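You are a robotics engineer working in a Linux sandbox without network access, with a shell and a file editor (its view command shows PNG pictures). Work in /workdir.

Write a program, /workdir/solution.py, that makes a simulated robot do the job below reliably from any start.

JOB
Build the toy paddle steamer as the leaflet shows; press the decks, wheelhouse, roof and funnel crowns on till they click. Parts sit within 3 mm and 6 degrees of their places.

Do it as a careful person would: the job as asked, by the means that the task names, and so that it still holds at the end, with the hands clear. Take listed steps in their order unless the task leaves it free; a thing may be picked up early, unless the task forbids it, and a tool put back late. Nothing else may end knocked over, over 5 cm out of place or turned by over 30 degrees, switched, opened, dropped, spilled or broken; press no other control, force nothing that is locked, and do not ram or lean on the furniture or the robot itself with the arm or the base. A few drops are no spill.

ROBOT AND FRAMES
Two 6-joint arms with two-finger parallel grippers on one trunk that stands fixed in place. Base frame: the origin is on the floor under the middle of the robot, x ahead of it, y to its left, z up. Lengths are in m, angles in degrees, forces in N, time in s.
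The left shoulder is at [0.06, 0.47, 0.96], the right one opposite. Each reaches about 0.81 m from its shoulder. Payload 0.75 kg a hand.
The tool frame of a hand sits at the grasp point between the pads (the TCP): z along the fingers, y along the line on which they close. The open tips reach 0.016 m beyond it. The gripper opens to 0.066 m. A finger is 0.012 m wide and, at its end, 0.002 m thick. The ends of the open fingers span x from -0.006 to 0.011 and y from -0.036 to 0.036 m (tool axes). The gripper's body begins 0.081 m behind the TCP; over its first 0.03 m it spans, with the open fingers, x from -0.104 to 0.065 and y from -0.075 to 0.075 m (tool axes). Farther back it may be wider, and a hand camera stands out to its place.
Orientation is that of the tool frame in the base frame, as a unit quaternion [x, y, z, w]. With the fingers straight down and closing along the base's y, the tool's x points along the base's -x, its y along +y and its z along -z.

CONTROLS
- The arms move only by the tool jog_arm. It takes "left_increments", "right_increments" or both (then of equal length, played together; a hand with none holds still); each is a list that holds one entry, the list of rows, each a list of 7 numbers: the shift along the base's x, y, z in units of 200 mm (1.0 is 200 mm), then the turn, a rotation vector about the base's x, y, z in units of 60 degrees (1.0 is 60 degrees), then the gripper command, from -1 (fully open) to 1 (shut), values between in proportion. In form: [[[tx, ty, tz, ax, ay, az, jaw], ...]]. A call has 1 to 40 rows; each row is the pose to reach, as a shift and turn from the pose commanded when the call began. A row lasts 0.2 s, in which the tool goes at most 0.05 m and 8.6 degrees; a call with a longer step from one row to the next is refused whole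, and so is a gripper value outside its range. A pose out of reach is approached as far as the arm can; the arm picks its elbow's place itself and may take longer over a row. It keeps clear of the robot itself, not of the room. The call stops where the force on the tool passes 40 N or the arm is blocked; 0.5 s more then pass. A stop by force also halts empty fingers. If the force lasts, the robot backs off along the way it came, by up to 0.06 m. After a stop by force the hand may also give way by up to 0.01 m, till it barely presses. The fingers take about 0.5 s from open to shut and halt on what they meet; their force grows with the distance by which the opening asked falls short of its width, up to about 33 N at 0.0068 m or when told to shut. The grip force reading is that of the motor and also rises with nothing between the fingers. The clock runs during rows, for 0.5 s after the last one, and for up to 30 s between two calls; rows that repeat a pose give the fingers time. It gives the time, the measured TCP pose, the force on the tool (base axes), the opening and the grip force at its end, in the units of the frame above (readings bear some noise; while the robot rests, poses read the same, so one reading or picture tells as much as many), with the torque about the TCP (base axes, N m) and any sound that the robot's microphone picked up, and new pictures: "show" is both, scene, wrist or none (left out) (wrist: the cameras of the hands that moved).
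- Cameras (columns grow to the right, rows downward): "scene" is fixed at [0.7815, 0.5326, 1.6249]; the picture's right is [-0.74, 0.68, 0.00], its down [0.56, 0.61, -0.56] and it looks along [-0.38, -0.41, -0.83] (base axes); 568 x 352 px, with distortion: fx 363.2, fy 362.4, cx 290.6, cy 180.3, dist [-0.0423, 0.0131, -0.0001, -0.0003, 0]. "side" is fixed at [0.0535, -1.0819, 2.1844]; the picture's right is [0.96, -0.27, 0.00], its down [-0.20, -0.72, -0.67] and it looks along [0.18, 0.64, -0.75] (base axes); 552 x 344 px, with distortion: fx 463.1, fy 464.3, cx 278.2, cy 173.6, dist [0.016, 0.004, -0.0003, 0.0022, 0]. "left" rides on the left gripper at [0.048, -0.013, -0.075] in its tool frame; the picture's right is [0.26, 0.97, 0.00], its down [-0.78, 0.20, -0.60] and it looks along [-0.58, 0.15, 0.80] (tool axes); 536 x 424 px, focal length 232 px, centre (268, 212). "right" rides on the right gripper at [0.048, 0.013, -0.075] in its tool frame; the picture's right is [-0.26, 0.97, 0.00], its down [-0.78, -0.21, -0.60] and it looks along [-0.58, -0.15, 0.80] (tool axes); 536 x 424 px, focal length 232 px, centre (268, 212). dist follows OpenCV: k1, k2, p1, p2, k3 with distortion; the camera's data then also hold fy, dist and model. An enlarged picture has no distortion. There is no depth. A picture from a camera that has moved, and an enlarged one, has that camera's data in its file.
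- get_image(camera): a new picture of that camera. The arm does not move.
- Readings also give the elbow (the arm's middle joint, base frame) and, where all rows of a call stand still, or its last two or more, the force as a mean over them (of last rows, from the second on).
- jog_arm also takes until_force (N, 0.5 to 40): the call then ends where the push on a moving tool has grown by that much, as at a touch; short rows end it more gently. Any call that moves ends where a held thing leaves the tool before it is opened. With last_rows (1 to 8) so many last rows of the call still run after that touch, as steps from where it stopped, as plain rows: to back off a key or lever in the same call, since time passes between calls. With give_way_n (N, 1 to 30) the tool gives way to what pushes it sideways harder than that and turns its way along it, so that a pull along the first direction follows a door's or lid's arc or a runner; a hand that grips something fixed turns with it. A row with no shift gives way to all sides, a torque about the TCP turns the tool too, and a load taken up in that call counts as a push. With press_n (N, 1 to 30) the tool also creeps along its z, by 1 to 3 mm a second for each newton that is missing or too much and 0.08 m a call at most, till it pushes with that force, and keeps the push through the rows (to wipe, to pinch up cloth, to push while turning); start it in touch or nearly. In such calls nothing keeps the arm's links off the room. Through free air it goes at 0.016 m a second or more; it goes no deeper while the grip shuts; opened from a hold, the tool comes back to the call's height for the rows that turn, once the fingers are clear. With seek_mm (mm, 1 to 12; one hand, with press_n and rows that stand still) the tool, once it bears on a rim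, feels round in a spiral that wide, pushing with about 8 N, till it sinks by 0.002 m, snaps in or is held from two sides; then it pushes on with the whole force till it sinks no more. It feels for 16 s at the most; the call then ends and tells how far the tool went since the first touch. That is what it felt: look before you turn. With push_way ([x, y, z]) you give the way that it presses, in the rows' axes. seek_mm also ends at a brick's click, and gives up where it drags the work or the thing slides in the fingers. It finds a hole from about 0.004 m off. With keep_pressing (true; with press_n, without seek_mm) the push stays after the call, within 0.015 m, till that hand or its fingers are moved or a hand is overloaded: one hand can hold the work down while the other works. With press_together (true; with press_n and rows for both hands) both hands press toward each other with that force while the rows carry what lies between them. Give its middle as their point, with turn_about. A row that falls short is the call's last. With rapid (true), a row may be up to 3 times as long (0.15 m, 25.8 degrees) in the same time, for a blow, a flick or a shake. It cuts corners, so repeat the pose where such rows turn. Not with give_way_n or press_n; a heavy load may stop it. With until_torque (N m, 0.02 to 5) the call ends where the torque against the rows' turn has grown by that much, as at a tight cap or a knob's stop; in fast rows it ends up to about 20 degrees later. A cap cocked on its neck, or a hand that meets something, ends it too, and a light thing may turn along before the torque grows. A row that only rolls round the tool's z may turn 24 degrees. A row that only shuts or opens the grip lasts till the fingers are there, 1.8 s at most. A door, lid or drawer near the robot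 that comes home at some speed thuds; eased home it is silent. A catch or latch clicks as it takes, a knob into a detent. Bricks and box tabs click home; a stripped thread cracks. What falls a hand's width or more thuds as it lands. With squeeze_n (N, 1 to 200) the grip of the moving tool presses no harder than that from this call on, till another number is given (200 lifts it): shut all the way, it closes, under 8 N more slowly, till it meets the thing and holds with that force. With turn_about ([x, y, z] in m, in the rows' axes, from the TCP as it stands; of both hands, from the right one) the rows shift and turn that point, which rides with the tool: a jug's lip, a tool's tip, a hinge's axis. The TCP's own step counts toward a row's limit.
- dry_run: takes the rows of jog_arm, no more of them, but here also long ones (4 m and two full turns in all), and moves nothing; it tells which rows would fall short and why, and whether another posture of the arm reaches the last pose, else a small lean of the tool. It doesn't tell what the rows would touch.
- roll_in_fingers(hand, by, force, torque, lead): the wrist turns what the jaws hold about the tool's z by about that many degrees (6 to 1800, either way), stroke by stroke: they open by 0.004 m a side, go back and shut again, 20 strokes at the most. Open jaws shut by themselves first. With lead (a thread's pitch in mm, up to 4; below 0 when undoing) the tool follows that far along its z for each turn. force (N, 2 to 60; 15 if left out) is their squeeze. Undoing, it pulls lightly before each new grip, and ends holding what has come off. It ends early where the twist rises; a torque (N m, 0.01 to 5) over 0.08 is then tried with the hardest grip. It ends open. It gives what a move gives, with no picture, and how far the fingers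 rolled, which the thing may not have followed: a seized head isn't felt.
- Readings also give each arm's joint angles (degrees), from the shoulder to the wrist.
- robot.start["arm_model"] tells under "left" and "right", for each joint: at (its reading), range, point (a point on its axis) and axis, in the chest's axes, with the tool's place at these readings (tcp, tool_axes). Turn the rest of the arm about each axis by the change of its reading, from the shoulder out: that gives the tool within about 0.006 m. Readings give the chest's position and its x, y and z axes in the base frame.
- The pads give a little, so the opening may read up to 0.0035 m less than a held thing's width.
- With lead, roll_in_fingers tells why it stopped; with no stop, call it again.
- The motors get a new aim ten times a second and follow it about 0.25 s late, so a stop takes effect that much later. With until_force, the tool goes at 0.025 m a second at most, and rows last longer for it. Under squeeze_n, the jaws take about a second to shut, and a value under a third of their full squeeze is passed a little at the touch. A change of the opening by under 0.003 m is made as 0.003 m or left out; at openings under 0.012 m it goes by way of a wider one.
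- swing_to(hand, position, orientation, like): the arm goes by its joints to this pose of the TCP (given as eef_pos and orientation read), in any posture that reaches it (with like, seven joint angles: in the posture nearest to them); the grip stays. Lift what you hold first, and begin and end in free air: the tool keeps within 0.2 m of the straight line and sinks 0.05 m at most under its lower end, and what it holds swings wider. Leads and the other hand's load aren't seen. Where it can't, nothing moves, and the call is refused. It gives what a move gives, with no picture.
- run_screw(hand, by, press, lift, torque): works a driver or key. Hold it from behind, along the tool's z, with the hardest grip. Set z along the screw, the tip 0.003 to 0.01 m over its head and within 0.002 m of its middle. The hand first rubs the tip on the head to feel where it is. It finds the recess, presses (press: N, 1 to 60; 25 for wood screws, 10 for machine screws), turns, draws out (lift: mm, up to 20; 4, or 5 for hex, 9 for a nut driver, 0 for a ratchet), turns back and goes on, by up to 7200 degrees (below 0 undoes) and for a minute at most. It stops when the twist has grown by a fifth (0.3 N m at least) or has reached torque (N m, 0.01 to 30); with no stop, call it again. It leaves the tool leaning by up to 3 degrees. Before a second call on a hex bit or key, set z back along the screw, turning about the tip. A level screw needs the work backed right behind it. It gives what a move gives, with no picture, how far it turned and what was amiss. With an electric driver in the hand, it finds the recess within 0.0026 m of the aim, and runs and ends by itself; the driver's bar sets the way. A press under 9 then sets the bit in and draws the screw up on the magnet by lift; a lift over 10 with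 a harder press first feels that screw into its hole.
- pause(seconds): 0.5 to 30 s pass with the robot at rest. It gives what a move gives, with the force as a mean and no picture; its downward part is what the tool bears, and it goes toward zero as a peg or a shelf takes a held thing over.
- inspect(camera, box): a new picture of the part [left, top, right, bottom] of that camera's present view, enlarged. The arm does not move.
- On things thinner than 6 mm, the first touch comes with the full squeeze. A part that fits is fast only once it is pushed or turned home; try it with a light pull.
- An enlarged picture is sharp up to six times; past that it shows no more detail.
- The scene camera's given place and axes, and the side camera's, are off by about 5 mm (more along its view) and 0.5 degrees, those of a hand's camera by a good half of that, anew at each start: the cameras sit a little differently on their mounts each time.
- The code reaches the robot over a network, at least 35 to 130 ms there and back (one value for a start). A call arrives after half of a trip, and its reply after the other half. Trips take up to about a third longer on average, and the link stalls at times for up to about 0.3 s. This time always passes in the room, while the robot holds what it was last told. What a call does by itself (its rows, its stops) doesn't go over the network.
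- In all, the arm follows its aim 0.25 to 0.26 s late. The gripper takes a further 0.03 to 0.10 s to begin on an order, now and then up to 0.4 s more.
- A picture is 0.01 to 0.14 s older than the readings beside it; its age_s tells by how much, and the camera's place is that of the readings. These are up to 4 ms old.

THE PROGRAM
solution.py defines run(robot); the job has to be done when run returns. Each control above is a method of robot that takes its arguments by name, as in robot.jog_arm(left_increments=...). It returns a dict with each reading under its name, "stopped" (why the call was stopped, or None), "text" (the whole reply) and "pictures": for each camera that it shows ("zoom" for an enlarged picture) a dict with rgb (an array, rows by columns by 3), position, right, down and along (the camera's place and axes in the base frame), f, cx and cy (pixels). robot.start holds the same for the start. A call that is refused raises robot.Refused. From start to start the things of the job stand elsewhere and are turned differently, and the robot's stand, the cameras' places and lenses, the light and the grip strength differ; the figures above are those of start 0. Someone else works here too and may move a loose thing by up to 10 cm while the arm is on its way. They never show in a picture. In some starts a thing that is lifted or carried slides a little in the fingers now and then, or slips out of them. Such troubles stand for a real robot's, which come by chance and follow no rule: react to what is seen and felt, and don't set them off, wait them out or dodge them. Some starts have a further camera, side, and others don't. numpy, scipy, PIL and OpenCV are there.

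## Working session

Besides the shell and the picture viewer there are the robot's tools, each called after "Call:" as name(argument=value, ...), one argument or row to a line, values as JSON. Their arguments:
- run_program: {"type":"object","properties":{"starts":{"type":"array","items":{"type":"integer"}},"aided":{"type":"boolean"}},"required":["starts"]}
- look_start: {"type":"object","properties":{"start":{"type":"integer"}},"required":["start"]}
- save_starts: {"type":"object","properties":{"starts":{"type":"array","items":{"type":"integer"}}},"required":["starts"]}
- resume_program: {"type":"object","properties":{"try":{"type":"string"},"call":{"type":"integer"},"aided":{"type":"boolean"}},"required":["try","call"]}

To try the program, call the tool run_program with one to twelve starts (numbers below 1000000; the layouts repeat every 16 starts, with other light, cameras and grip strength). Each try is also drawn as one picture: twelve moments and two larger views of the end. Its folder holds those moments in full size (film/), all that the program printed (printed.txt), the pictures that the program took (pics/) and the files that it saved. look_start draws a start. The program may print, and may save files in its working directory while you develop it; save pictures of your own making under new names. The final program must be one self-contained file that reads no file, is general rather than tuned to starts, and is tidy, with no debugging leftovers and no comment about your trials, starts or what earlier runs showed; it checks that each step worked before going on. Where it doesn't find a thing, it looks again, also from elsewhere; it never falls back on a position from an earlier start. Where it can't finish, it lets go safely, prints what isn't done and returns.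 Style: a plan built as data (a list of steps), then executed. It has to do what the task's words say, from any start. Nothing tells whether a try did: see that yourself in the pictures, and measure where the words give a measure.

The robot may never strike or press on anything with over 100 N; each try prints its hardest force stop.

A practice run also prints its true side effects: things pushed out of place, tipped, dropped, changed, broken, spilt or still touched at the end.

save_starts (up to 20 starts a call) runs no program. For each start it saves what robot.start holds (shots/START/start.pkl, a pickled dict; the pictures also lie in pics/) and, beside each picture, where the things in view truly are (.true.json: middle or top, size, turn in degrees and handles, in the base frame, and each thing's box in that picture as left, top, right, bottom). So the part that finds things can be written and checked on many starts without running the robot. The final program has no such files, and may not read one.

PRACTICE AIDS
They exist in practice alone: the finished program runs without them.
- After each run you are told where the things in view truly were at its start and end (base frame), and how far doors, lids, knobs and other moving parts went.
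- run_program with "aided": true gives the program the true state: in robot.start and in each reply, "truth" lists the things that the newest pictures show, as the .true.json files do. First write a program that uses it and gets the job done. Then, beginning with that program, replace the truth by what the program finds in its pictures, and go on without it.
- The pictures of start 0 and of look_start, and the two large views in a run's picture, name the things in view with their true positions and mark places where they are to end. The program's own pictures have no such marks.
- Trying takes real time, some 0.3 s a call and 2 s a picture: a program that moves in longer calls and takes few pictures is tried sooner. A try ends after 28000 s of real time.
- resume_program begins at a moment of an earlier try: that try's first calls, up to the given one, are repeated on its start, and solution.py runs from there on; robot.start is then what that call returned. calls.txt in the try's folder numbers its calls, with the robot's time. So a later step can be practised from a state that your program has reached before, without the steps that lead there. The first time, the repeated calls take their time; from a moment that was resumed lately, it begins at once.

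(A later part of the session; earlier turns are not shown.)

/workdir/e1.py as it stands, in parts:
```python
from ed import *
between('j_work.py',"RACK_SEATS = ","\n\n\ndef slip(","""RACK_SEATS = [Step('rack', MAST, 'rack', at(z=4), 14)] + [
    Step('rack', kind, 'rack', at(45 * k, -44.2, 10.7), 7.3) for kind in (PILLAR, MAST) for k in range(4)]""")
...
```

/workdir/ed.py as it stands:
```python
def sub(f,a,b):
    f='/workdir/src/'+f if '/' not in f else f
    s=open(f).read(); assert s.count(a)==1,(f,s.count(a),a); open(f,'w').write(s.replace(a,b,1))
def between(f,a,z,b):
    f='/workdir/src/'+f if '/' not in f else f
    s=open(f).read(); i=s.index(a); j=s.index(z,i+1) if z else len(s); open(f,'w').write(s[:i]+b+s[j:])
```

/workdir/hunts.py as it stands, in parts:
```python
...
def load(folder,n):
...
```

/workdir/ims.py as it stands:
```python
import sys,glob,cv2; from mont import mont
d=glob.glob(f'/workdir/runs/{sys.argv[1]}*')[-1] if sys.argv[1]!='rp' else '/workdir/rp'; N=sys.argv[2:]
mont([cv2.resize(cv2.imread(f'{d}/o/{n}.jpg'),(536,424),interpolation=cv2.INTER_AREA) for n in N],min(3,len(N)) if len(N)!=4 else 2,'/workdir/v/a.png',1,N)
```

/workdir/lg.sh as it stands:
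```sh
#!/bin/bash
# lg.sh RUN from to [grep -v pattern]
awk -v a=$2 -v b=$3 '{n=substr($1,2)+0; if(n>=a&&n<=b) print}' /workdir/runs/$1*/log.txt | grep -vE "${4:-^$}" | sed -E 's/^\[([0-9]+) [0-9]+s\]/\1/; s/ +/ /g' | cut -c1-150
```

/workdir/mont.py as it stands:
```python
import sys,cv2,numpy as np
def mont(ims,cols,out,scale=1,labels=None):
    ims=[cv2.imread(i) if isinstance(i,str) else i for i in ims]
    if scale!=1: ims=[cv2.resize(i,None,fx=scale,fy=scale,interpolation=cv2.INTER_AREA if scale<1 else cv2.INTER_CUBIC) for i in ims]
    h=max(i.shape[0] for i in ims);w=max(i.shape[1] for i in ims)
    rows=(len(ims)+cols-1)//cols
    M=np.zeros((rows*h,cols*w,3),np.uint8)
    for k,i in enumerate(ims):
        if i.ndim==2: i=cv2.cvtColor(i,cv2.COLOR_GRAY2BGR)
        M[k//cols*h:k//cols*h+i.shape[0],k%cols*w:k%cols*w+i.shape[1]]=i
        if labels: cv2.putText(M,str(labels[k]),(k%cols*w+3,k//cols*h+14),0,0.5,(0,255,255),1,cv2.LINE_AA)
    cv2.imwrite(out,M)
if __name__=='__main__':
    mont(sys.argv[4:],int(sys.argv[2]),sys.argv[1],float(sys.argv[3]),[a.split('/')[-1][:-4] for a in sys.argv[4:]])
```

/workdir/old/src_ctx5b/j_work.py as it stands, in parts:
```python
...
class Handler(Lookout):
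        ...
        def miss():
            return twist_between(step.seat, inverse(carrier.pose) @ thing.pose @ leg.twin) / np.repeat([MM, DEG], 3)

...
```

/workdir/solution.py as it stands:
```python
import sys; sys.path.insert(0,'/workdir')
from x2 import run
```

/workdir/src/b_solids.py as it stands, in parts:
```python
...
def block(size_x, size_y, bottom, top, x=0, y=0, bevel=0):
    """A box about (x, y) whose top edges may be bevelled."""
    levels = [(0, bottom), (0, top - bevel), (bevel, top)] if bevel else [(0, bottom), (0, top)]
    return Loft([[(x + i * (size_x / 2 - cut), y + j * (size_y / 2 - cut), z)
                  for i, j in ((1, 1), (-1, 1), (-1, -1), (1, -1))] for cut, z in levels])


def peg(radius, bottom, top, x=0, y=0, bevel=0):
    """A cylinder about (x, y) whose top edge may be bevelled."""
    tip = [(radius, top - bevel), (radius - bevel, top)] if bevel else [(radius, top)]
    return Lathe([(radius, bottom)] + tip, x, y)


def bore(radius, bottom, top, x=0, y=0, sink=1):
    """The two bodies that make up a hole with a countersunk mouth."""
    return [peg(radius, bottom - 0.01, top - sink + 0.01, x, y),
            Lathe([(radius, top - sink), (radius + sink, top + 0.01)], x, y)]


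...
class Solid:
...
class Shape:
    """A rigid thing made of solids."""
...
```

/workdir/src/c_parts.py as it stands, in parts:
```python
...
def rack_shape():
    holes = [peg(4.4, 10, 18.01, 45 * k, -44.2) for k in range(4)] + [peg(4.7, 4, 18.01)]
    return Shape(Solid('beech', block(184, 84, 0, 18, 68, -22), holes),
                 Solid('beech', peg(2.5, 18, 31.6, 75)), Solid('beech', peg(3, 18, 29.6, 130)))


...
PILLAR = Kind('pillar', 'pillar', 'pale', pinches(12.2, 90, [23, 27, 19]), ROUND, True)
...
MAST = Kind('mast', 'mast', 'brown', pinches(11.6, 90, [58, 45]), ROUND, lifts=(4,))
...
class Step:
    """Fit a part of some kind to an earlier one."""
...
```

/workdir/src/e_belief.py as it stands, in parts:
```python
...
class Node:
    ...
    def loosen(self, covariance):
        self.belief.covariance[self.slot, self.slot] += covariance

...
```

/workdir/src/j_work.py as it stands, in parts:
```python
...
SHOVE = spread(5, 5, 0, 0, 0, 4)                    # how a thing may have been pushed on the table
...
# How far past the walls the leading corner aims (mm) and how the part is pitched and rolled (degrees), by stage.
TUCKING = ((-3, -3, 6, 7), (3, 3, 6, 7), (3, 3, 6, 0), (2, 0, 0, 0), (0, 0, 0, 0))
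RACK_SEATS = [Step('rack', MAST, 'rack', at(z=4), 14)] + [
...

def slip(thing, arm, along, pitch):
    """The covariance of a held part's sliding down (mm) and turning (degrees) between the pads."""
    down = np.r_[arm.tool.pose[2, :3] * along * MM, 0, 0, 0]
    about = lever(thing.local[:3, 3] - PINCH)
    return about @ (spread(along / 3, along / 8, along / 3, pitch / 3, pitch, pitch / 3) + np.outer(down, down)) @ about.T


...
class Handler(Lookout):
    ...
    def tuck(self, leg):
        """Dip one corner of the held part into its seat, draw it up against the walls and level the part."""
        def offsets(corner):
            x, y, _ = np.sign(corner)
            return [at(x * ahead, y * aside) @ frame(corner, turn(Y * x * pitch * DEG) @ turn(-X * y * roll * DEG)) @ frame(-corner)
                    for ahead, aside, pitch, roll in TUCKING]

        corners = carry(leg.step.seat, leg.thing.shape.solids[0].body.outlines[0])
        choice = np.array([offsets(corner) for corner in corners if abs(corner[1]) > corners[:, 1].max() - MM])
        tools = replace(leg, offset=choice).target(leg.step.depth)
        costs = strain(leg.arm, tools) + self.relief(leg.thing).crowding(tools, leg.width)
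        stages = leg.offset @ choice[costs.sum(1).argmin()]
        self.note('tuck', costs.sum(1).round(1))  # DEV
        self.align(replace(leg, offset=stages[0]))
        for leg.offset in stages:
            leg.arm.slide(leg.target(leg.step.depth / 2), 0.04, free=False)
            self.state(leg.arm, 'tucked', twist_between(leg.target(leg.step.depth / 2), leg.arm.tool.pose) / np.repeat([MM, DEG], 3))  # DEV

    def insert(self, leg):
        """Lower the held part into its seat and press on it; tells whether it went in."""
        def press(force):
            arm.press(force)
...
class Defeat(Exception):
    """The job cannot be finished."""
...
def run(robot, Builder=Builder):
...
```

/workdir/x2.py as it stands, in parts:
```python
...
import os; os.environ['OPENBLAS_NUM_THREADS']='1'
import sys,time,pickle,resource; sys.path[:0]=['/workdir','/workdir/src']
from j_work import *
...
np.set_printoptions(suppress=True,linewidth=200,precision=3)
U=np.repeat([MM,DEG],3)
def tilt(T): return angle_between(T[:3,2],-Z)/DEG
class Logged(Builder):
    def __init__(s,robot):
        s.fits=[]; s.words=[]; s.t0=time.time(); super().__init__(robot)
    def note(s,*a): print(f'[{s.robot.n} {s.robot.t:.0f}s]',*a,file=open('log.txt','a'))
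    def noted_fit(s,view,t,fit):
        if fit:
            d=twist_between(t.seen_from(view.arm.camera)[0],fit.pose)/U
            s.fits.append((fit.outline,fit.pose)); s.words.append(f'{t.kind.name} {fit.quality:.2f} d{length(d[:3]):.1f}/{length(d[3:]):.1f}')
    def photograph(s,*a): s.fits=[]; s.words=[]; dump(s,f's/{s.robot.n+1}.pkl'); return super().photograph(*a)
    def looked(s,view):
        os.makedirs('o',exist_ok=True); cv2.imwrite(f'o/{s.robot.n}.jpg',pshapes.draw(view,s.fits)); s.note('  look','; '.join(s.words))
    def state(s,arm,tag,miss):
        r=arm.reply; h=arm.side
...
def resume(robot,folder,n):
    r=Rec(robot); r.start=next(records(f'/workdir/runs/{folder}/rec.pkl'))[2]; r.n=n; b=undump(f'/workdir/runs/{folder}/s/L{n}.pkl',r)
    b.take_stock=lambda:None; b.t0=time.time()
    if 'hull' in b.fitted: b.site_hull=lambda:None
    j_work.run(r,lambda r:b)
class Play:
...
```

```bash
cd /workdir && cat > /tmp/e.py <<'EOF'
import sys; sys.path.insert(0,'/workdir')
from ed import *
sub('./x2.py',"    def note(s,*a): print(f'[{s.robot.n} {s.robot.t:.0f}s]',*a,file=open('log.txt','a'))\n",
"""    def note(s,*a): print(f'[{s.robot.n} {s.robot.t:.0f}s]',*a,file=open('log.txt','a'))
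    def recover(s,*a):
        OPT['mishaps']-=1
        if OPT['mishaps']<0: raise Defeat('dev limit')
        super().recover(*a)
    def perform(s,step):
        super().perform(step)
        if step.name==OPT['until']: raise Defeat('dev stop')
""")
sub('./x2.py',"U=np.repeat([MM,DEG],3)\n","U=np.repeat([MM,DEG],3)\nOPT=dict(mishaps=5,until=None)\n")
sub('c_parts.py',"""    holes = [peg(4.4, 10, 18.01, 45 * k, -44.2) for k in range(4)] + [peg(4.7, 4, 18.01)]
    return Shape(Solid('beech', block(184, 84, 0, 18, 68, -22), holes),""",
"""    holes = [body for k in range(4) for body in bore(3.7, 10, 18, 45 * k, -44, 1.2)] + [peg(4.7, 4, 18.01)]
    return Shape(Solid('beech', block(180, 84, 0, 18, 70, -22), holes),""")
between('j_work.py',"TUCKING = ","\n\ndef slip","""TUCKING = ((-3, -3, 6, 7), (-3, 1.5, 6, 7), (-3, 2.5, 6, 2), (-3, 4.5, 6, 2),
           (1.5, 1, 6, 0), (3.5, 1, 0.7, 0), (6, 1, 0.7, 0))
RACK_SEATS = [Step('rack', MAST, 'rack', at(z=4), 14),
              *(Step('rack', PILLAR, 'rack', at(45 * k, -44, 10.7), 7.3) for k in range(4))]
""")
sub('j_work.py',"        stages = leg.offset @ choice[costs.sum(1).argmin()]\n","        stages = leg.offset @ choice[costs.clip(max=99).sum(1).argmin()]\n")
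sub('j_work.py',"""/ np.repeat([MM, DEG], 3))  # DEV

    def insert""","""/ np.repeat([MM, DEG], 3))  # DEV
        leg.offset = at(*leg.miss[:2])
        leg.carrier.loosen(SHOVE)

    def insert""")
EOF
python /tmp/e.py
cat > sol.sh <<'EOF'
#!/bin/bash
# [M=mishaps] [U=step] sol.sh -> whole run ; sol.sh FOLDER N -> resume from snapshot
printf "import sys; sys.path.insert(0,'/workdir')\nimport x2\nx2.OPT.update(mishaps=${M:-5},until='$U')\n" > /workdir/solution.py
if [ -z "$1" ]; then echo "run=x2.run" >> /workdir/solution.py
else echo "def run(robot): x2.resume(robot,'$1',$2)" >> /workdir/solution.py; fi
EOF
grep -E "LEG main|tuck " runs/038_start{38,42,36}/log.txt | cut -c1-170; cat dry.py; M=0 U="main deck" ./sol.sh 038_start38 243
```

```text
runs/038_start38/log.txt:[243 278s] LEG main deck -> main deck left cost 25.3 tilt 35/35 skew 5 pinch [-3.  0. 14.] spare [17. 10.] [0.57 0.28] [ 0.42 -0.1 ] real 276 cpu
runs/038_start38/log.txt:[262 301s] tuck [ inf 21.1 19.3  inf]
runs/038_start38/log.txt:[288 329s] tuck [ inf 19.6 17.2  inf]
runs/038_start38/log.txt:[311 353s] tuck [ inf 17.6 16.   inf]
runs/038_start38/log.txt:[337 380s] tuck [ inf 16.2 13.6  inf]
runs/038_start38/log.txt:[364 408s] tuck [inf inf inf inf]
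runs/038_start38/log.txt:[400 440s] LEG main deck -> main deck left cost 18.0 tilt 20/20 skew 0 pinch [17.  0. 12.] spare [16. 10.] [0.57 0.27] [ 0.39 -0.07] real 459 cpu
runs/038_start38/log.txt:[423 462s] LEG main deck -> table left cost 29.0 tilt 0/0 skew 0 pinch [-3.  0. 11.] spare [16. 16.] [0.59 0.25] [0.55 0.3 ] real 479 cpu 41 rss 
runs/038_start38/log.txt:[449 494s] LEG main deck -> main deck left cost 17.2 tilt 20/20 skew 0 pinch [17.  0. 12.] spare [16. 10.] [0.54 0.32] [ 0.39 -0.07] real 510 cpu
runs/038_start38/log.txt:[464 509s] tuck [ inf 11.3  9.1  inf]
runs/038_start38/log.txt:[488 534s] tuck [ inf 10.3  8.3  inf]
runs/038_start38/log.txt:[513 560s] tuck [inf 9.  7.6 inf]
runs/038_start38/log.txt:[536 584s] tuck [inf 8.5 7.2 inf]
runs/038_start38/log.txt:[571 621s] tuck [inf 9.  6.8 inf]
runs/038_start38/log.txt:[594 645s] tuck [inf 7.5 6.1 inf]
runs/038_start38/log.txt:[679 736s] LEG main deck -> main deck left cost 14.5 tilt 15/15 skew 0 pinch [-3.  0. 14.] spare [16. 16.] [0.55 0.3 ] [ 0.39 -0.06] real 806 cpu
runs/038_start38/log.txt:[694 752s] tuck [inf 9.7 7.3 inf]
runs/038_start38/log.txt:[718 777s] tuck [inf  9.  7. inf]
runs/038_start38/log.txt:[742 801s] tuck [inf 8.1 6.4 inf]
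runs/038_start38/log.txt:[767 828s] tuck [inf 9.2 6.5 inf]
runs/038_start38/log.txt:[795 857s] tuck [inf inf inf inf]
runs/038_start38/log.txt:[830 886s] LEG main deck -> main deck left cost 11.7 tilt 15/15 skew 0 pinch [-3.  0. 12.] spare [16. 10.] [0.54 0.3 ] [ 0.38 -0.05] real 988 cpu
runs/038_start38/log.txt:[847 908s] tuck [inf 6.2 5.5 inf]
runs/038_start38/log.txt:[876 939s] tuck [inf 5.7 4.5 inf]
runs/038_start38/log.txt:[904 968s] tuck [inf 6.4 4.5 inf]
runs/038_start38/log.txt:[929 995s] tuck [inf 7.3 4.6 inf]
runs/038_start38/log.txt:[959 1027s] tuck [inf inf inf inf]
runs/038_start38/log.txt:[993 1055s] LEG main deck -> main deck left cost 11.4 tilt 5/5 skew 0 pinch [-3.  0. 11.] spare [16. 10.] [0.54 0.31] [ 0.37 -0.03] real 1202 cpu
runs/038_start38/log.txt:[1013 1089s] tuck [inf 6.6 5.3 inf]
runs/038_start38/log.txt:[1041 1119s] tuck [inf 7.2 5.2 inf]
runs/038_start38/log.txt:[1069 1148s] tuck [inf inf inf inf]
runs/038_start38/log.txt:[1104 1187s] LEG main deck -> main deck left cost 9.8 tilt 5/5 skew 0 pinch [-3.  0. 11.] spare [16. 10.] [0.54 0.31] [ 0.36 -0.03] real 1346 cpu
runs/038_start38/log.txt:[1122 1218s] tuck [inf 5.8 4.7 inf]
runs/038_start38/log.txt:[1173 1270s] LEG main deck -> main deck left cost 9.4 tilt 5/5 skew 0 pinch [-3.  0. 11.] spare [10. 10.] [ 0.36 -0.03] [ 0.36 -0.03] real 1438 c
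runs/038_start42/log.txt:[300 315s] LEG main deck -> table left cost 78.7 tilt 35/35 skew 22 pinch [-27.   0.  14.] spare [23. 16.] [0.64 0.18] [0.57 0.22] real 314 cpu 3
runs/038_start42/log.txt:[327 346s] LEG main deck -> table left cost 47.2 tilt 5/5 skew 0 pinch [-3.  0. 11.] spare [16. 16.] [0.59 0.19] [0.56 0.24] real 343 cpu 39 rss 
runs/038_start42/log.txt:[351 369s] LEG main deck -> table left cost 35.8 tilt 5/5 skew 0 pinch [-3.  0. 11.] spare [16. 16.] [0.56 0.24] [0.59 0.19] real 364 cpu 41 rss 
runs/038_start42/log.txt:[374 393s] LEG main deck -> main deck left cost 23.4 tilt 35/35 skew 0 pinch [17.  0. 14.] spare [16. 10.] [0.58 0.21] [ 0.45 -0.1 ] real 387 cpu
runs/038_start42/log.txt:[390 415s] tuck [ inf 19.9 19.5  inf]
runs/038_start42/log.txt:[416 441s] tuck [ inf 18.7 18.5  inf]
runs/038_start36/log.txt:[1671 1459s] LEG main deck -> table left cost 72.0 tilt 25/25 skew 22 pinch [-27.   0.  14.] spare [23. 16.] [0.64 0.17] [0.63 0.24] real 1599 cp
runs/038_start36/log.txt:[1706 1490s] LEG main deck -> table left cost 47.5 tilt 30/60 skew 0 pinch [-27.   0.  14.] spare [16. 16.] [0.64 0.17] [ 0.52 -0.04] real 1631 c
runs/038_start36/log.txt:[1731 1522s] LEG main deck -> main deck right cost 24.6 tilt 55/35 skew 0 pinch [-3.  0. 14.] spare [16. 10.] [ 0.52 -0.04] [ 0.4  -0.03] real 16
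runs/038_start36/log.txt:[1749 1546s] tuck [ inf 16.5 15.1 20.8]
runs/038_start36/log.txt:[1775 1574s] tuck [ inf 17.4 15.9 21.6]
runs/038_start36/log.txt:[1802 1601s] tuck [ inf 21.1 18.9 24.7]
runs/038_start36/log.txt:[1828 1628s] tuck [29.3 22.9 20.4 26.2]
runs/038_start36/log.txt:[1856 1657s] tuck [31.4  inf 23.3 29. ]
runs/038_start36/log.txt:[1885 1686s] tuck [33.3  inf 26.1 31.5]
"""Plan a whole build offline, teleporting the parts."""
from x2 import *
import types,c_parts
from lay import drawlay,BY
from mont import mont
class Dry(Logged):
    def note(s,*a):
        if V: print(*a)
    def recover(s,*a): raise Defeat('x')
    def tow(s,t): print('TOW',t.cost,t.pull,carry(t.reach,FINGERTIP),tilt(t.source(0))); t.thing.put(s.table,inverse(s.table.pose)@t.result,SEATED)
    def pick(s,l): s.L.append(l)
    def place(s,l): l.thing.put(s.fitted[l.step.onto],l.step.seat,SEATED)
def load(n):
    T,g=pickle.load(open(f'/workdir/v/lay{n}.pkl','rb')); b=Dry(types.SimpleNamespace(start=pickle.load(open('/workdir/shots/0/start.pkl','rb')))); b.ground=g; b.L=[]
    for k,p in T: b.things.append(Thing(BY[k],b.table,p,spread(1,1,0,0,0,1)))
    b.fitted['rack']=b.of_kind(RACK)[0]; return b
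V='-v' in sys.argv
if __name__=='__main__':
  for n in [int(a) for a in sys.argv[1:] if a!='-v']:
    b=load(n); bad=[]
    try:
        b.site_hull()
        for st in PLAN:
            try:
                if st.kind not in b.missing or st.kind is PILLAR and 'forward star' not in st.name: b.perform(st)
            except Defeat as e:
                bad.append(st.name); t=[t for t in b.loose if t.kind is st.kind][0]; t.put(b.fitted[st.onto],st.seat,SEATED); b.fitted[st.name]=t
    except Defeat as e: bad.append(str(e))
    print(n,'%.0fs'%(time.time()-b.t0),len(b.L),'legs FAIL' if bad else 'legs',bad or '',' '.join('%s%s:%s%.0f/%.0f'%(l.thing.kind.name.split()[0][:4],'>'*(l.step.name in('table','rack')),l.arm.side[0],l.cost,tilt(l.step.seat@inverse(l.twin)@l.grasp)) for l in b.L if l.cost>12 or l.step.name in('table','rack','hull')),flush=True)
    cv2.imwrite(f'v/dry{n}.png',drawlay(load(n),[(HULL.shape,b.site)]+[(l.thing.shape,l.step.seat) for l in b.L if l.step.name=='table']))
```

Call:
resume_program(
  try="038_start38",
  call=243,
)

```text
start 38: the program crashed; ended at 278 s after 0 calls; force stops 0; side effects: none; picture: runs/039_start38/film.png
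truly, at the start (base frame, m): boat hull middle [0.505, -0.033, 0.755], turned -93.0 degrees; ballast bar middle [0.343, 0.03, 0.738], turned -1.0 degrees; clockwork motor middle [0.411, 0.085, 0.741], turned 177.0 degrees; paddle wheel middle [0.371, -0.048, 0.755], turned -93.0 degrees; deck pillar middle [0.309, 0.094, 0.751], turned -60.0 degrees; deck pillar middle [0.586, 0.125, 0.751], turned 124.0 degrees; deck pillar middle [0.442, 0.121, 0.751], turned -71.0 degrees; deck pillar middle [0.349, 0.008, 0.751], turned 13.0 degrees; boat funnel middle [0.337, -0.351, 0.753], turned -38.0 degrees; boat funnel middle [0.281, -0.218, 0.753], turned -68.0 degrees; boat saloon middle [0.48, 0.217, 0.744], turned -84.0 degrees; boat mast middle [0.395, 0.282, 0.782], turned -103.0 degrees; boat flag middle [0.553, 0.276, 0.757], turned -7.0 degrees; life ring middle [0.366, 0.155, 0.76], turned -103.0 degrees; main deck middle [0.573, 0.289, 0.74], turned -97.0 degrees; funnel crown middle [0.432, 0.027, 0.738], turned -63.0 degrees
truly, at the end (base frame, m): boat hull middle [0.417, -0.095, 0.755], turned 160.0 degrees; ballast bar middle [0.387, -0.083, 0.742], turned 160.0 degrees; clockwork motor middle [0.469, -0.113, 0.745], turned 161.0 degrees; paddle wheel middle [0.389, -0.542, 0.755], turned 43.0 degrees; deck pillar middle [0.309, 0.094, 0.751], turned -60.0 degrees; deck pillar middle [0.586, 0.125, 0.751], turned 124.0 degrees; deck pillar middle [0.442, 0.121, 0.751], turned -71.0 degrees; deck pillar middle [0.349, 0.008, 0.751], turned 13.0 degrees; boat funnel middle [0.337, -0.351, 0.753], turned -38.0 degrees; boat funnel middle [0.281, -0.218, 0.753], turned -68.0 degrees; boat saloon middle [0.48, 0.217, 0.744], turned -84.0 degrees; boat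 mast middle [0.395, 0.282, 0.782], turned -103.0 degrees; boat flag middle [0.371, 0.065, 0.74], turned 0.0 degrees; life ring middle [0.366, 0.155, 0.76], turned -103.0 degrees; main deck middle [0.573, 0.289, 0.74], turned -97.0 degrees; funnel crown middle [0.432, 0.027, 0.738], turned -63.0 degrees
Traceback (most recent call last):
  File "solution.py", line 4, in run
    def run(robot): x2.resume(robot,'038_start38',243)
                    ~~~~~~~~~^^^^^^^^^^^^^^^^^^^^^^^^^
  File "/workdir/x2.py", line 59, in resume
    j_work.run(r,lambda r:b)
    ~~~~~~~~~~^^^^^^^^^^^^^^
  File "/workdir/src/j_work.py", line 398, in run
    builder.perform(step)
    ~~~~~~~~~~~~~~~^^^^^^
  File "/workdir/x2.py", line 21, in perform
    super().perform(step)
    ~~~~~~~~~~~~~~~^^^^^^
  File "/workdir/src/j_work.py", line 343, in perform
    if self.advance(step):
       ~~~~~~~~~~~~^^^^^^
  File "/workdir/src/j_work.py", line 325, in advance
    self.noted_leg(leg)  # DEV
    ~~~~~~~~~~~~~~^^^^^
  File "/workdir/x2.py", line 34, in noted_leg
    if hasattr(s.robot,'n'): dump(s,f's/L{s.robot.n}.pkl')
                             ~~~~^^^^^^^^^^^^^^^^^^^^^^^^^
  File "/workdir/x2.py", line 49, in dump
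    P(open(path,'wb')).dump(b)
    ~~~~~~~~~~~~~~~~~~~~~~~^^^
AttributeError: Can't get local object 'resume.<locals>.<lambda>'
```

```bash
cd /workdir && python - <<'EOF'
from ed import *
sub('./x2.py',"    b.take_stock=lambda:None; b.t0=time.time()\n    if 'hull' in b.fitted: b.site_hull=lambda:None\n","    Logged.take_stock=lambda s:None; b.t0=time.time()\n    if 'hull' in b.fitted: Logged.site_hull=lambda s:None\n")
EOF
```

```text
(no output)
```

Call:
resume_program(
  try="038_start38",
  call=243,
)

```text
start 38: the program ran to its end; ended at 325 s after 38 calls; force stops 0; side effects: none; picture: runs/040_start38/film.png
truly, at the start (base frame, m): boat hull middle [0.505, -0.033, 0.755], turned -93.0 degrees; ballast bar middle [0.343, 0.03, 0.738], turned -1.0 degrees; clockwork motor middle [0.411, 0.085, 0.741], turned 177.0 degrees; paddle wheel middle [0.371, -0.048, 0.755], turned -93.0 degrees; deck pillar middle [0.309, 0.094, 0.751], turned -60.0 degrees; deck pillar middle [0.586, 0.125, 0.751], turned 124.0 degrees; deck pillar middle [0.442, 0.121, 0.751], turned -71.0 degrees; deck pillar middle [0.349, 0.008, 0.751], turned 13.0 degrees; boat funnel middle [0.337, -0.351, 0.753], turned -38.0 degrees; boat funnel middle [0.281, -0.218, 0.753], turned -68.0 degrees; boat saloon middle [0.48, 0.217, 0.744], turned -84.0 degrees; boat mast middle [0.395, 0.282, 0.782], turned -103.0 degrees; boat flag middle [0.553, 0.276, 0.757], turned -7.0 degrees; life ring middle [0.366, 0.155, 0.76], turned -103.0 degrees; main deck middle [0.573, 0.289, 0.74], turned -97.0 degrees; funnel crown middle [0.432, 0.027, 0.738], turned -63.0 degrees
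truly, at the end (base frame, m): boat hull middle [0.413, -0.088, 0.755], turned 160.0 degrees; ballast bar middle [0.383, -0.077, 0.742], turned 160.0 degrees; clockwork motor middle [0.466, -0.107, 0.745], turned 161.0 degrees; paddle wheel middle [0.389, -0.542, 0.755], turned 43.0 degrees; deck pillar middle [0.309, 0.094, 0.751], turned -60.0 degrees; deck pillar middle [0.586, 0.125, 0.751], turned 124.0 degrees; boat funnel middle [0.337, -0.351, 0.753], turned -38.0 degrees; boat funnel middle [0.281, -0.218, 0.753], turned -68.0 degrees; boat saloon middle [0.48, 0.217, 0.744], turned -84.0 degrees; boat mast middle [0.395, 0.282, 0.782], turned -103.0 degrees; boat flag middle [0.371, 0.065, 0.74], turned 0.0 degrees; life ring middle [0.366, 0.155, 0.76], turned -103.0 degrees; main deck middle [0.418, -0.09, 0.768], turned 160.0 degrees; funnel crown middle [0.432, 0.027, 0.738], turned -63.0 degrees; funnel crown middle [0.515, -0.246, 0.738], turned -51.0 degrees; upper deck middle [0.48, -0.351, 0.741], turned -101.0 degrees
Stopped: dev stop. Not done: paddle wheel, saloon, aft port pillar, aft starboard pillar, forward port pillar, forward starboard pillar, upper deck, aft funnel, forward funnel, wheelhouse, aft crown, forward crown, roof, mast, life ring, flag
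```

```bash
cd /workdir && ./lg.sh 040 0 2000 approach | head -70
```

```text
243 LEG main deck -> main deck left cost 25.3 tilt 35/35 skew 5 pinch [-3. 0. 14.] spare [17. 10.] [0.57 0.28] [ 0.42 -0.1 ] real 1 cpu 1 rss 177
245 look main deck 0.93 d1.0/0.1
247 look main deck 0.91 d0.3/0.1
251 look main deck 0.90 d0.2/0.0
252 grip 32.4 33.4
254 look main deck 0.89 d1.7/2.0
254 inhand [ 0.3 -0.3 -0.4 0.7 0. -1.8]
256 look hull 0.79 d0.7/0.2; main deck 0.86 d0.1/0.1
258 look main deck 0.86 d0.1/0.1
258 tuck [ inf 30. 27.4 inf]
260 look main deck 0.84 d0.1/0.1
263 look main deck 0.84 d0.0/0.1
265 mouth [-1.5 1.5 20.9]
266 tucked [ 0.7 0.6 -0.5 0.1 -0.3 0.1] F [-0.9, 2.7, -0.3] 
267 tucked [-1.1 -1.2 -2.6 0.2 0.1 -0.6] F [3.7, -5.5, -2.5] 
268 tucked [-1.2 -0.4 0.3 0.5 -0.4 -0.5] F [-2.7, 4.7, 1.0] 
269 tucked [-2.5 -1.7 -2.3 0.2 -0.2 -0.5] F [2.0, -6.5, -2.6] 
270 tucked [ 2.5 1.8 0.2 -0. -0.2 0.1] F [-2.3, 6.4, 1.1] 
271 tucked [ 3.2 1.7 0.6 0.2 -0.3 0.2] F [-2.7, 5.6, 1.0] 
272 tucked [ 4.2 2.1 -2.4 0.2 -0.1 0.2] F [3.6, -5.9, -2.5] 
273 down 0.0 [ 2.5 -4. 2.1] F [-4.1, 7.3, 0.9] 
274 push 8 [ 2.5 -4.6 1.6] F [0.6, -2.4, 7.3] 
275 push 15 [ 3.1 -5. 1.8] F [3.2, -7.5, 11.7] 
276 push 22 [ 5. -7.2 0.4] F [2.9, -4.3, 16.7] {'heard': 'snap'}
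277 push 3 [ 5.4 -7.2 0.3] F [0.1, -1.4, 2.1] 
280 look hull 0.93 d1.6/0.9; main deck 0.90 d0.4/0.1
280 PLACED main deck main deck [0.1 0.2 0.2] [0.1 0. 0. ]
```

```bash
cd /workdir && M=0 U="main deck" ./sol.sh 038_start42 374
```

```text
(no output)
```

Call:
resume_program(
  try="038_start42",
  call=374,
)

```text
start 42: the program ran to its end; ended at 445 s after 41 calls; force stops 0; side effects: none; picture: runs/041_start42/film.png
truly, at the start (base frame, m): boat hull middle [0.587, -0.136, 0.762], turned -79.0 degrees; ballast bar middle [0.475, -0.046, 0.745], turned -166.0 degrees; clockwork motor middle [0.407, -0.111, 0.748], turned 47.0 degrees; paddle wheel middle [0.455, -0.178, 0.761], turned -93.0 degrees; deck pillar middle [0.427, 0.259, 0.758], turned 56.0 degrees; deck pillar middle [0.438, 0.014, 0.758], turned -2.0 degrees; deck pillar middle [0.531, 0.044, 0.758], turned -171.0 degrees; deck pillar middle [0.421, -0.036, 0.758], turned 102.0 degrees; boat funnel middle [0.533, -0.36, 0.76], turned -170.0 degrees; boat funnel middle [0.459, -0.345, 0.76], turned -142.0 degrees; boat saloon middle [0.541, 0.105, 0.75], turned -96.0 degrees; boat mast middle [0.483, 0.177, 0.789], turned -105.0 degrees; boat flag middle [0.444, 0.17, 0.765], turned -141.0 degrees; life ring middle [0.45, 0.051, 0.767], turned -105.0 degrees; main deck middle [0.638, 0.144, 0.746], turned -93.0 degrees; funnel crown middle [0.439, -0.43, 0.744], turned 11.0 degrees
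truly, at the end (base frame, m): boat hull middle [0.452, -0.102, 0.762], turned 141.0 degrees; ballast bar middle [0.427, -0.082, 0.749], turned 141.0 degrees; clockwork motor middle [0.496, -0.137, 0.752], turned -38.0 degrees; paddle wheel middle [0.41, -0.671, 0.761], turned 33.0 degrees; deck pillar middle [0.427, 0.259, 0.758], turned 56.0 degrees; deck pillar middle [0.438, 0.014, 0.758], turned -2.0 degrees; deck pillar middle [0.405, 0.058, 0.769], turned 101.0 degrees; boat funnel middle [0.533, -0.36, 0.76], turned -170.0 degrees; boat funnel middle [0.459, -0.345, 0.76], turned -142.0 degrees; boat saloon middle [0.541, 0.105, 0.75], turned -96.0 degrees; boat mast middle [0.483, 0.177, 0.789], turned -105.0 degrees; boat flag middle [0.444, 0.17, 0.765], turned -141.0 degrees; life ring middle [0.45, 0.051, 0.767], turned -105.0 degrees; main deck middle [0.456, -0.105, 0.774], turned 141.0 degrees; funnel crown middle [0.439, -0.43, 0.744], turned 11.0 degrees; funnel crown middle [0.514, -0.471, 0.744], turned 115.0 degrees
Stopped: dev stop. Not done: paddle wheel, saloon, aft port pillar, aft starboard pillar, forward port pillar, forward starboard pillar, upper deck, aft funnel, forward funnel, wheelhouse, aft crown, forward crown, roof, mast, life ring, flag
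```

```bash
cd /workdir && ./lg.sh 041 0 2000 "approach|look" | head -70; python dry.py 0 1 2 3 4 5 6 7 > /tmp/d1.txt & python dry.py 8 9 10 11 12 13 14 15 > /tmp/d2.txt; wait; cat /tmp/d1.txt /tmp/d2.txt
```

```text
374 LEG main deck -> main deck left cost 23.4 tilt 35/35 skew 0 pinch [17. 0. 14.] spare [16. 10.] [0.58 0.21] [ 0.45 -0.1 ] real 1 cpu 1 rss 192
384 grip 32.099999999999994 33.4
386 inhand [-0. 0.1 -0.2 0.1 -0.1 0.9]
390 tuck [ inf 28.3 27.2 inf]
399 mouth [-1.1 1.5 20.5]
400 tucked [ 1. 0.7 0.6 0.1 -0.1 0.2] F [-2.3, 4.5, 1.6] 
401 tucked [-1.4 -1. -1.7 0.1 -0. -0. ] F [3.4, -6.1, -2.6] 
402 tucked [-0. 0.3 0.9 -0.2 0.1 -0.1] F [-2.2, 5.0, 0.9] 
403 tucked [-0.8 -1.3 1.1 -0.2 -0.1 0. ] F [-1.3, 1.5, 1.4] 
404 tucked [ 3. 1.2 0.3 -0.2 -0.1 0.3] F [1.3, -1.0, -0.6] 
405 tucked [ 2.1 0.8 2.1 0. -0.3 -0. ] F [-2.1, 4.9, 0.7] 
406 tucked [ 2.6 1. -1.1 0.1 -0. 0.1] F [4.4, -6.4, -3.1] 
407 down 0.0 [ 4.8 -3.6 2. ] F [-4.0, 5.9, 1.1] 
408 push 8 [ 5.5 -4.1 1.7] F [2.3, -4.2, 4.6] 
409 push 15 [ 7.3 -5. 1.5] F [1.7, -4.2, 12.1] 
410 push 22 [10.7 -6.9 0.1] F [2.3, -4.9, 18.4] {'heard': 'snap'}
411 push 3 [11.4 -6.8 -0.2] F [0.9, -2.9, 3.6] 
414 PLACED main deck main deck [0. 0.2 0.3] [ 0.1 -0.1 0.1]
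0 15s 22 legs  padd>:r7/7 crow>:r8/5 ball>:l8/5 hull:l7/10 ball:l15/0 roof:r12/20
1 15s 26 legs  padd>:r7/8 moto>:r7/5 ball>:r10/20 pill>:l11/10 hull:r6/5 ball:r15/0 flag>:l11/20 main>:l41/35 main:r21/30
2 12s 24 legs  padd>:r8/2 ball>:r16/5 hull:r7/15 moto>:l21/5 moto:r15/15 ball:r15/0 flag>:l9/10 main:l15/20
3 11s 25 legs  funn>:r7/5 padd>:r8/7 pill>:l12/5 hull:r6/5 ball:r15/0 main>:l31/35 crow:r13/20 flag>:l29/40
TOW 24.978301179971986 [-0.03  0.01 -0.  ] [-0.06  0.04  0.  ] 35.0
4 26s 27 legs  roof>:r7/5 padd>:r7/8 pill>:l9/10 ball>:l10/5 hull>:r15/10 hull:r6/5 moto:l16/15 ball:l16/0 mast>:l25/31 main>:l47/55 main:r23/30 mast>:l29/60
5 14s 25 legs  padd>:r7/3 crow>:r9/5 salo>:r9/10 hull:r6/5 ball>:r36/25 ball:r15/0 main:l20/30 flag>:l14/15
6 12s 24 legs  padd>:r8/7 hull:r6/10 moto>:l23/5 moto:r14/15 ball>:r31/5 ball:r15/0 flag>:l9/5 main:l24/30 padd:r13/13 salo:l16/35 crow:l13/30
7 9s 23 legs  padd>:r7/8 funn>:l7/5 moto>:l8/5 hull:l6/0 ball:l16/0 funn:l13/30
8 19s 23 legs  padd>:r7/8 ball>:r8/5 hull:r6/5 ball:r15/0 main:l13/20 flag>:l16/25
9 11s 24 legs  funn>:r9/5 moto>:l9/5 hull:l8/15 ball:l15/0 padd:l13/13 whee>:r47/45 flag>:l53/50
10 13s 26 legs  roof>:r7/5 moto>:r7/5 padd>:r8/8 pill>:l11/10 hull:r7/10 ball:r16/15 main>:l61/30 main>:l34/5 main:l22/35 salo:l21/30
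11 10s 25 legs  padd>:r7/3 pill>:l9/5 roof>:r9/5 hull>:r15/10 hull:r6/5 moto>:l28/15 moto:l14/15 ball:l15/0
12 9s 24 legs  padd>:r7/7 ball>:l8/5 hull>:r17/20 hull:r6/5 moto>:r32/40 ball:l17/0 pill:l13/30
13 15s 25 legs  moto>:r9/5 ball>:l10/5 hull:r17/15 moto>:r31/5 moto:l22/20 ball:l15/0 padd:l19/32 uppe>:r17/15 whee>:r14/5
14 14s 25 legs  roof>:r7/5 padd>:r8/7 salo>:l9/5 hull:r6/5 moto>:r24/35 ball:r15/0 flag>:l9/10 pill:l12/25
15 13s 24 legs  whee>:r7/5 padd>:r7/8 ball>:r9/10 moto>:r9/15 hull:r7/10 ball:r15/0 funn:r12/20
```

```bash
cd /workdir && grep -h "JUMP rack" runs/03[4-8]*/log.txt | wc -l; grep -ho "rack 0\.[0-9]* d[0-9.]*" runs/03[68]*/log.txt | awk '{q=int($2*10); c[q]++} END{for(k in c) print k,c[k]}' | sort -n | tr '\n' ';'; echo; cat shots/0/pics/*scene*.true.json 2>/dev/null | python -c "import json,sys; d=json.load(sys.stdin); print([x.get('name') for x in (d if isinstance(d,list) else d.get('things',d))])"; grep -h "MISHAP" runs/03[4-8]*/log.txt | sed -E 's/^\[[0-9]+ [0-9]+s\] //' | sort | uniq -c | sort -rn | head -30; grep -E "shifted in the fingers" runs/03[4-8]*/log.txt | cut -c1-90
```

```text
17
1 20;2 20;4 1;6 29;7 122;8 49;9 11;
['boat hull', 'ballast bar', 'clockwork motor', 'paddle wheel', 'deck pillar', 'deck pillar', 'deck pillar', 'deck pillar', 'boat funnel', 'boat funnel', 'boat saloon', 'boat mast', 'boat flag', 'life ring', 'main deck', 'funnel crown']
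     13 MISHAP the life ring cannot be reached
     10 MISHAP the rack is not where it was
     10 MISHAP the pillar does not go in
     10 MISHAP the main deck cannot be reached
      8 MISHAP no hull is to be seen
      6 MISHAP the upper deck does not go in
      6 MISHAP the hull is not where it was
      5 MISHAP the main deck does not go in
      4 MISHAP a place is out of reach
      2 MISHAP the main deck is not where it was
      2 MISHAP the life ring is not where it was
      2 MISHAP stopped in row 4 (right hand): the held thing left the tool; the commanded pose is now the measured one
      2 MISHAP stopped in row 4 (left hand): the held thing left the tool; the commanded pose is now the measured one
      1 MISHAP the upper deck is not where it was
      1 MISHAP the main deck has shifted in the fingers
      1 MISHAP the flag is not in its seat
      1 MISHAP the ballast is not where it was
      1 MISHAP the ballast cannot be reached
      1 MISHAP stopped in row 7 (left hand): the held thing left the tool; the commanded pose is now the measured one
      1 MISHAP stopped in row 11 (right hand): the held thing left the tool; the commanded pose is now the measured one
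runs/038_start36/log.txt:[1684 1474s] MISHAP the main deck has shifted in the fingers
```

```bash
cd /workdir && grep -E "upper deck does not go|JUMP rack" runs/03[4-8]*/log.txt | cut -c1-70 | awk -F: '{print $1, $2}' | cut -c1-90 | head -24; ./lg.sh 038_start36 1671 1700 approach; python ims.py 038_start36 1679 1682 1683 1684 2>&1 | tail -1; ls runs/038_start36/o | grep -E "^16[78]"
```

```text
runs/036_start34/log.txt [664 743s] MISHAP the upper deck does not go 
runs/036_start34/log.txt [828 900s] MISHAP the upper deck does not go 
runs/036_start34/log.txt [997 1064s] MISHAP the upper deck does not go
runs/036_start34/log.txt [1161 1223s] MISHAP the upper deck does not g
runs/036_start34/log.txt [1378 1431s] MISHAP the upper deck does not g
runs/036_start34/log.txt [1542 1590s] MISHAP the upper deck does not g
runs/038_start36/log.txt [154 162s] JUMP rack 0.79>0.52
runs/038_start36/log.txt [287 274s] JUMP rack 0.77>0.55
runs/038_start36/log.txt [428 388s] JUMP rack 0.75>0.38
runs/038_start36/log.txt [443 401s] JUMP rack 0.79>0.65
runs/038_start36/log.txt [446 404s] JUMP rack 0.78>0.36
runs/038_start36/log.txt [461 417s] JUMP rack 0.79>0.65
runs/038_start36/log.txt [465 419s] JUMP rack 0.83>0.37
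runs/038_start36/log.txt [494 445s] JUMP rack 0.82>0.67
runs/038_start36/log.txt [496 446s] JUMP rack 0.72>0.39
runs/038_start36/log.txt [511 459s] JUMP rack 0.63>0.58
runs/038_start36/log.txt [571 507s] JUMP rack 0.79>0.52
runs/038_start36/log.txt [707 618s] JUMP rack 0.79>0.53
runs/038_start36/log.txt [844 731s] JUMP rack 0.79>0.45
runs/038_start36/log.txt [979 841s] JUMP rack 0.78>0.44
runs/038_start36/log.txt [1116 953s] JUMP rack 0.77>0.45
runs/038_start36/log.txt [1255 1066s] JUMP rack 0.77>0.33
runs/038_start36/log.txt [1391 1177s] JUMP rack 0.79>0.54
1671 look main deck 0.89 d1.2/0.7
1671 LEG main deck -> table left cost 72.0 tilt 25/25 skew 22 pinch [-27. 0. 14.] spare [23. 16.] [0.64 0.17] [0.63 0.24] real 1599 cpu 89 rss 764
1673 look main deck 0.83 d0.7/0.1
1676 look main deck 0.86 d0.1/0.0
1680 look main deck 0.83 d0.3/0.0
1681 grip 32.099999999999994 33.4
1683 look main deck 0.57 d1.8/2.5
1684 look main deck 0.56 d1.4/2.5
1684 MISHAP the main deck has shifted in the fingers
1686 look main deck 0.57 d1.7/2.5
1687 look main deck 0.57 d1.8/2.5

167.jpg
1671.jpg
1673.jpg
1676.jpg
1680.jpg
1683.jpg
1684.jpg
1686.jpg
1687.jpg
```

```bash
cd /workdir && python ims.py 038_start36 1680 1683
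```

```text
(no output)
```

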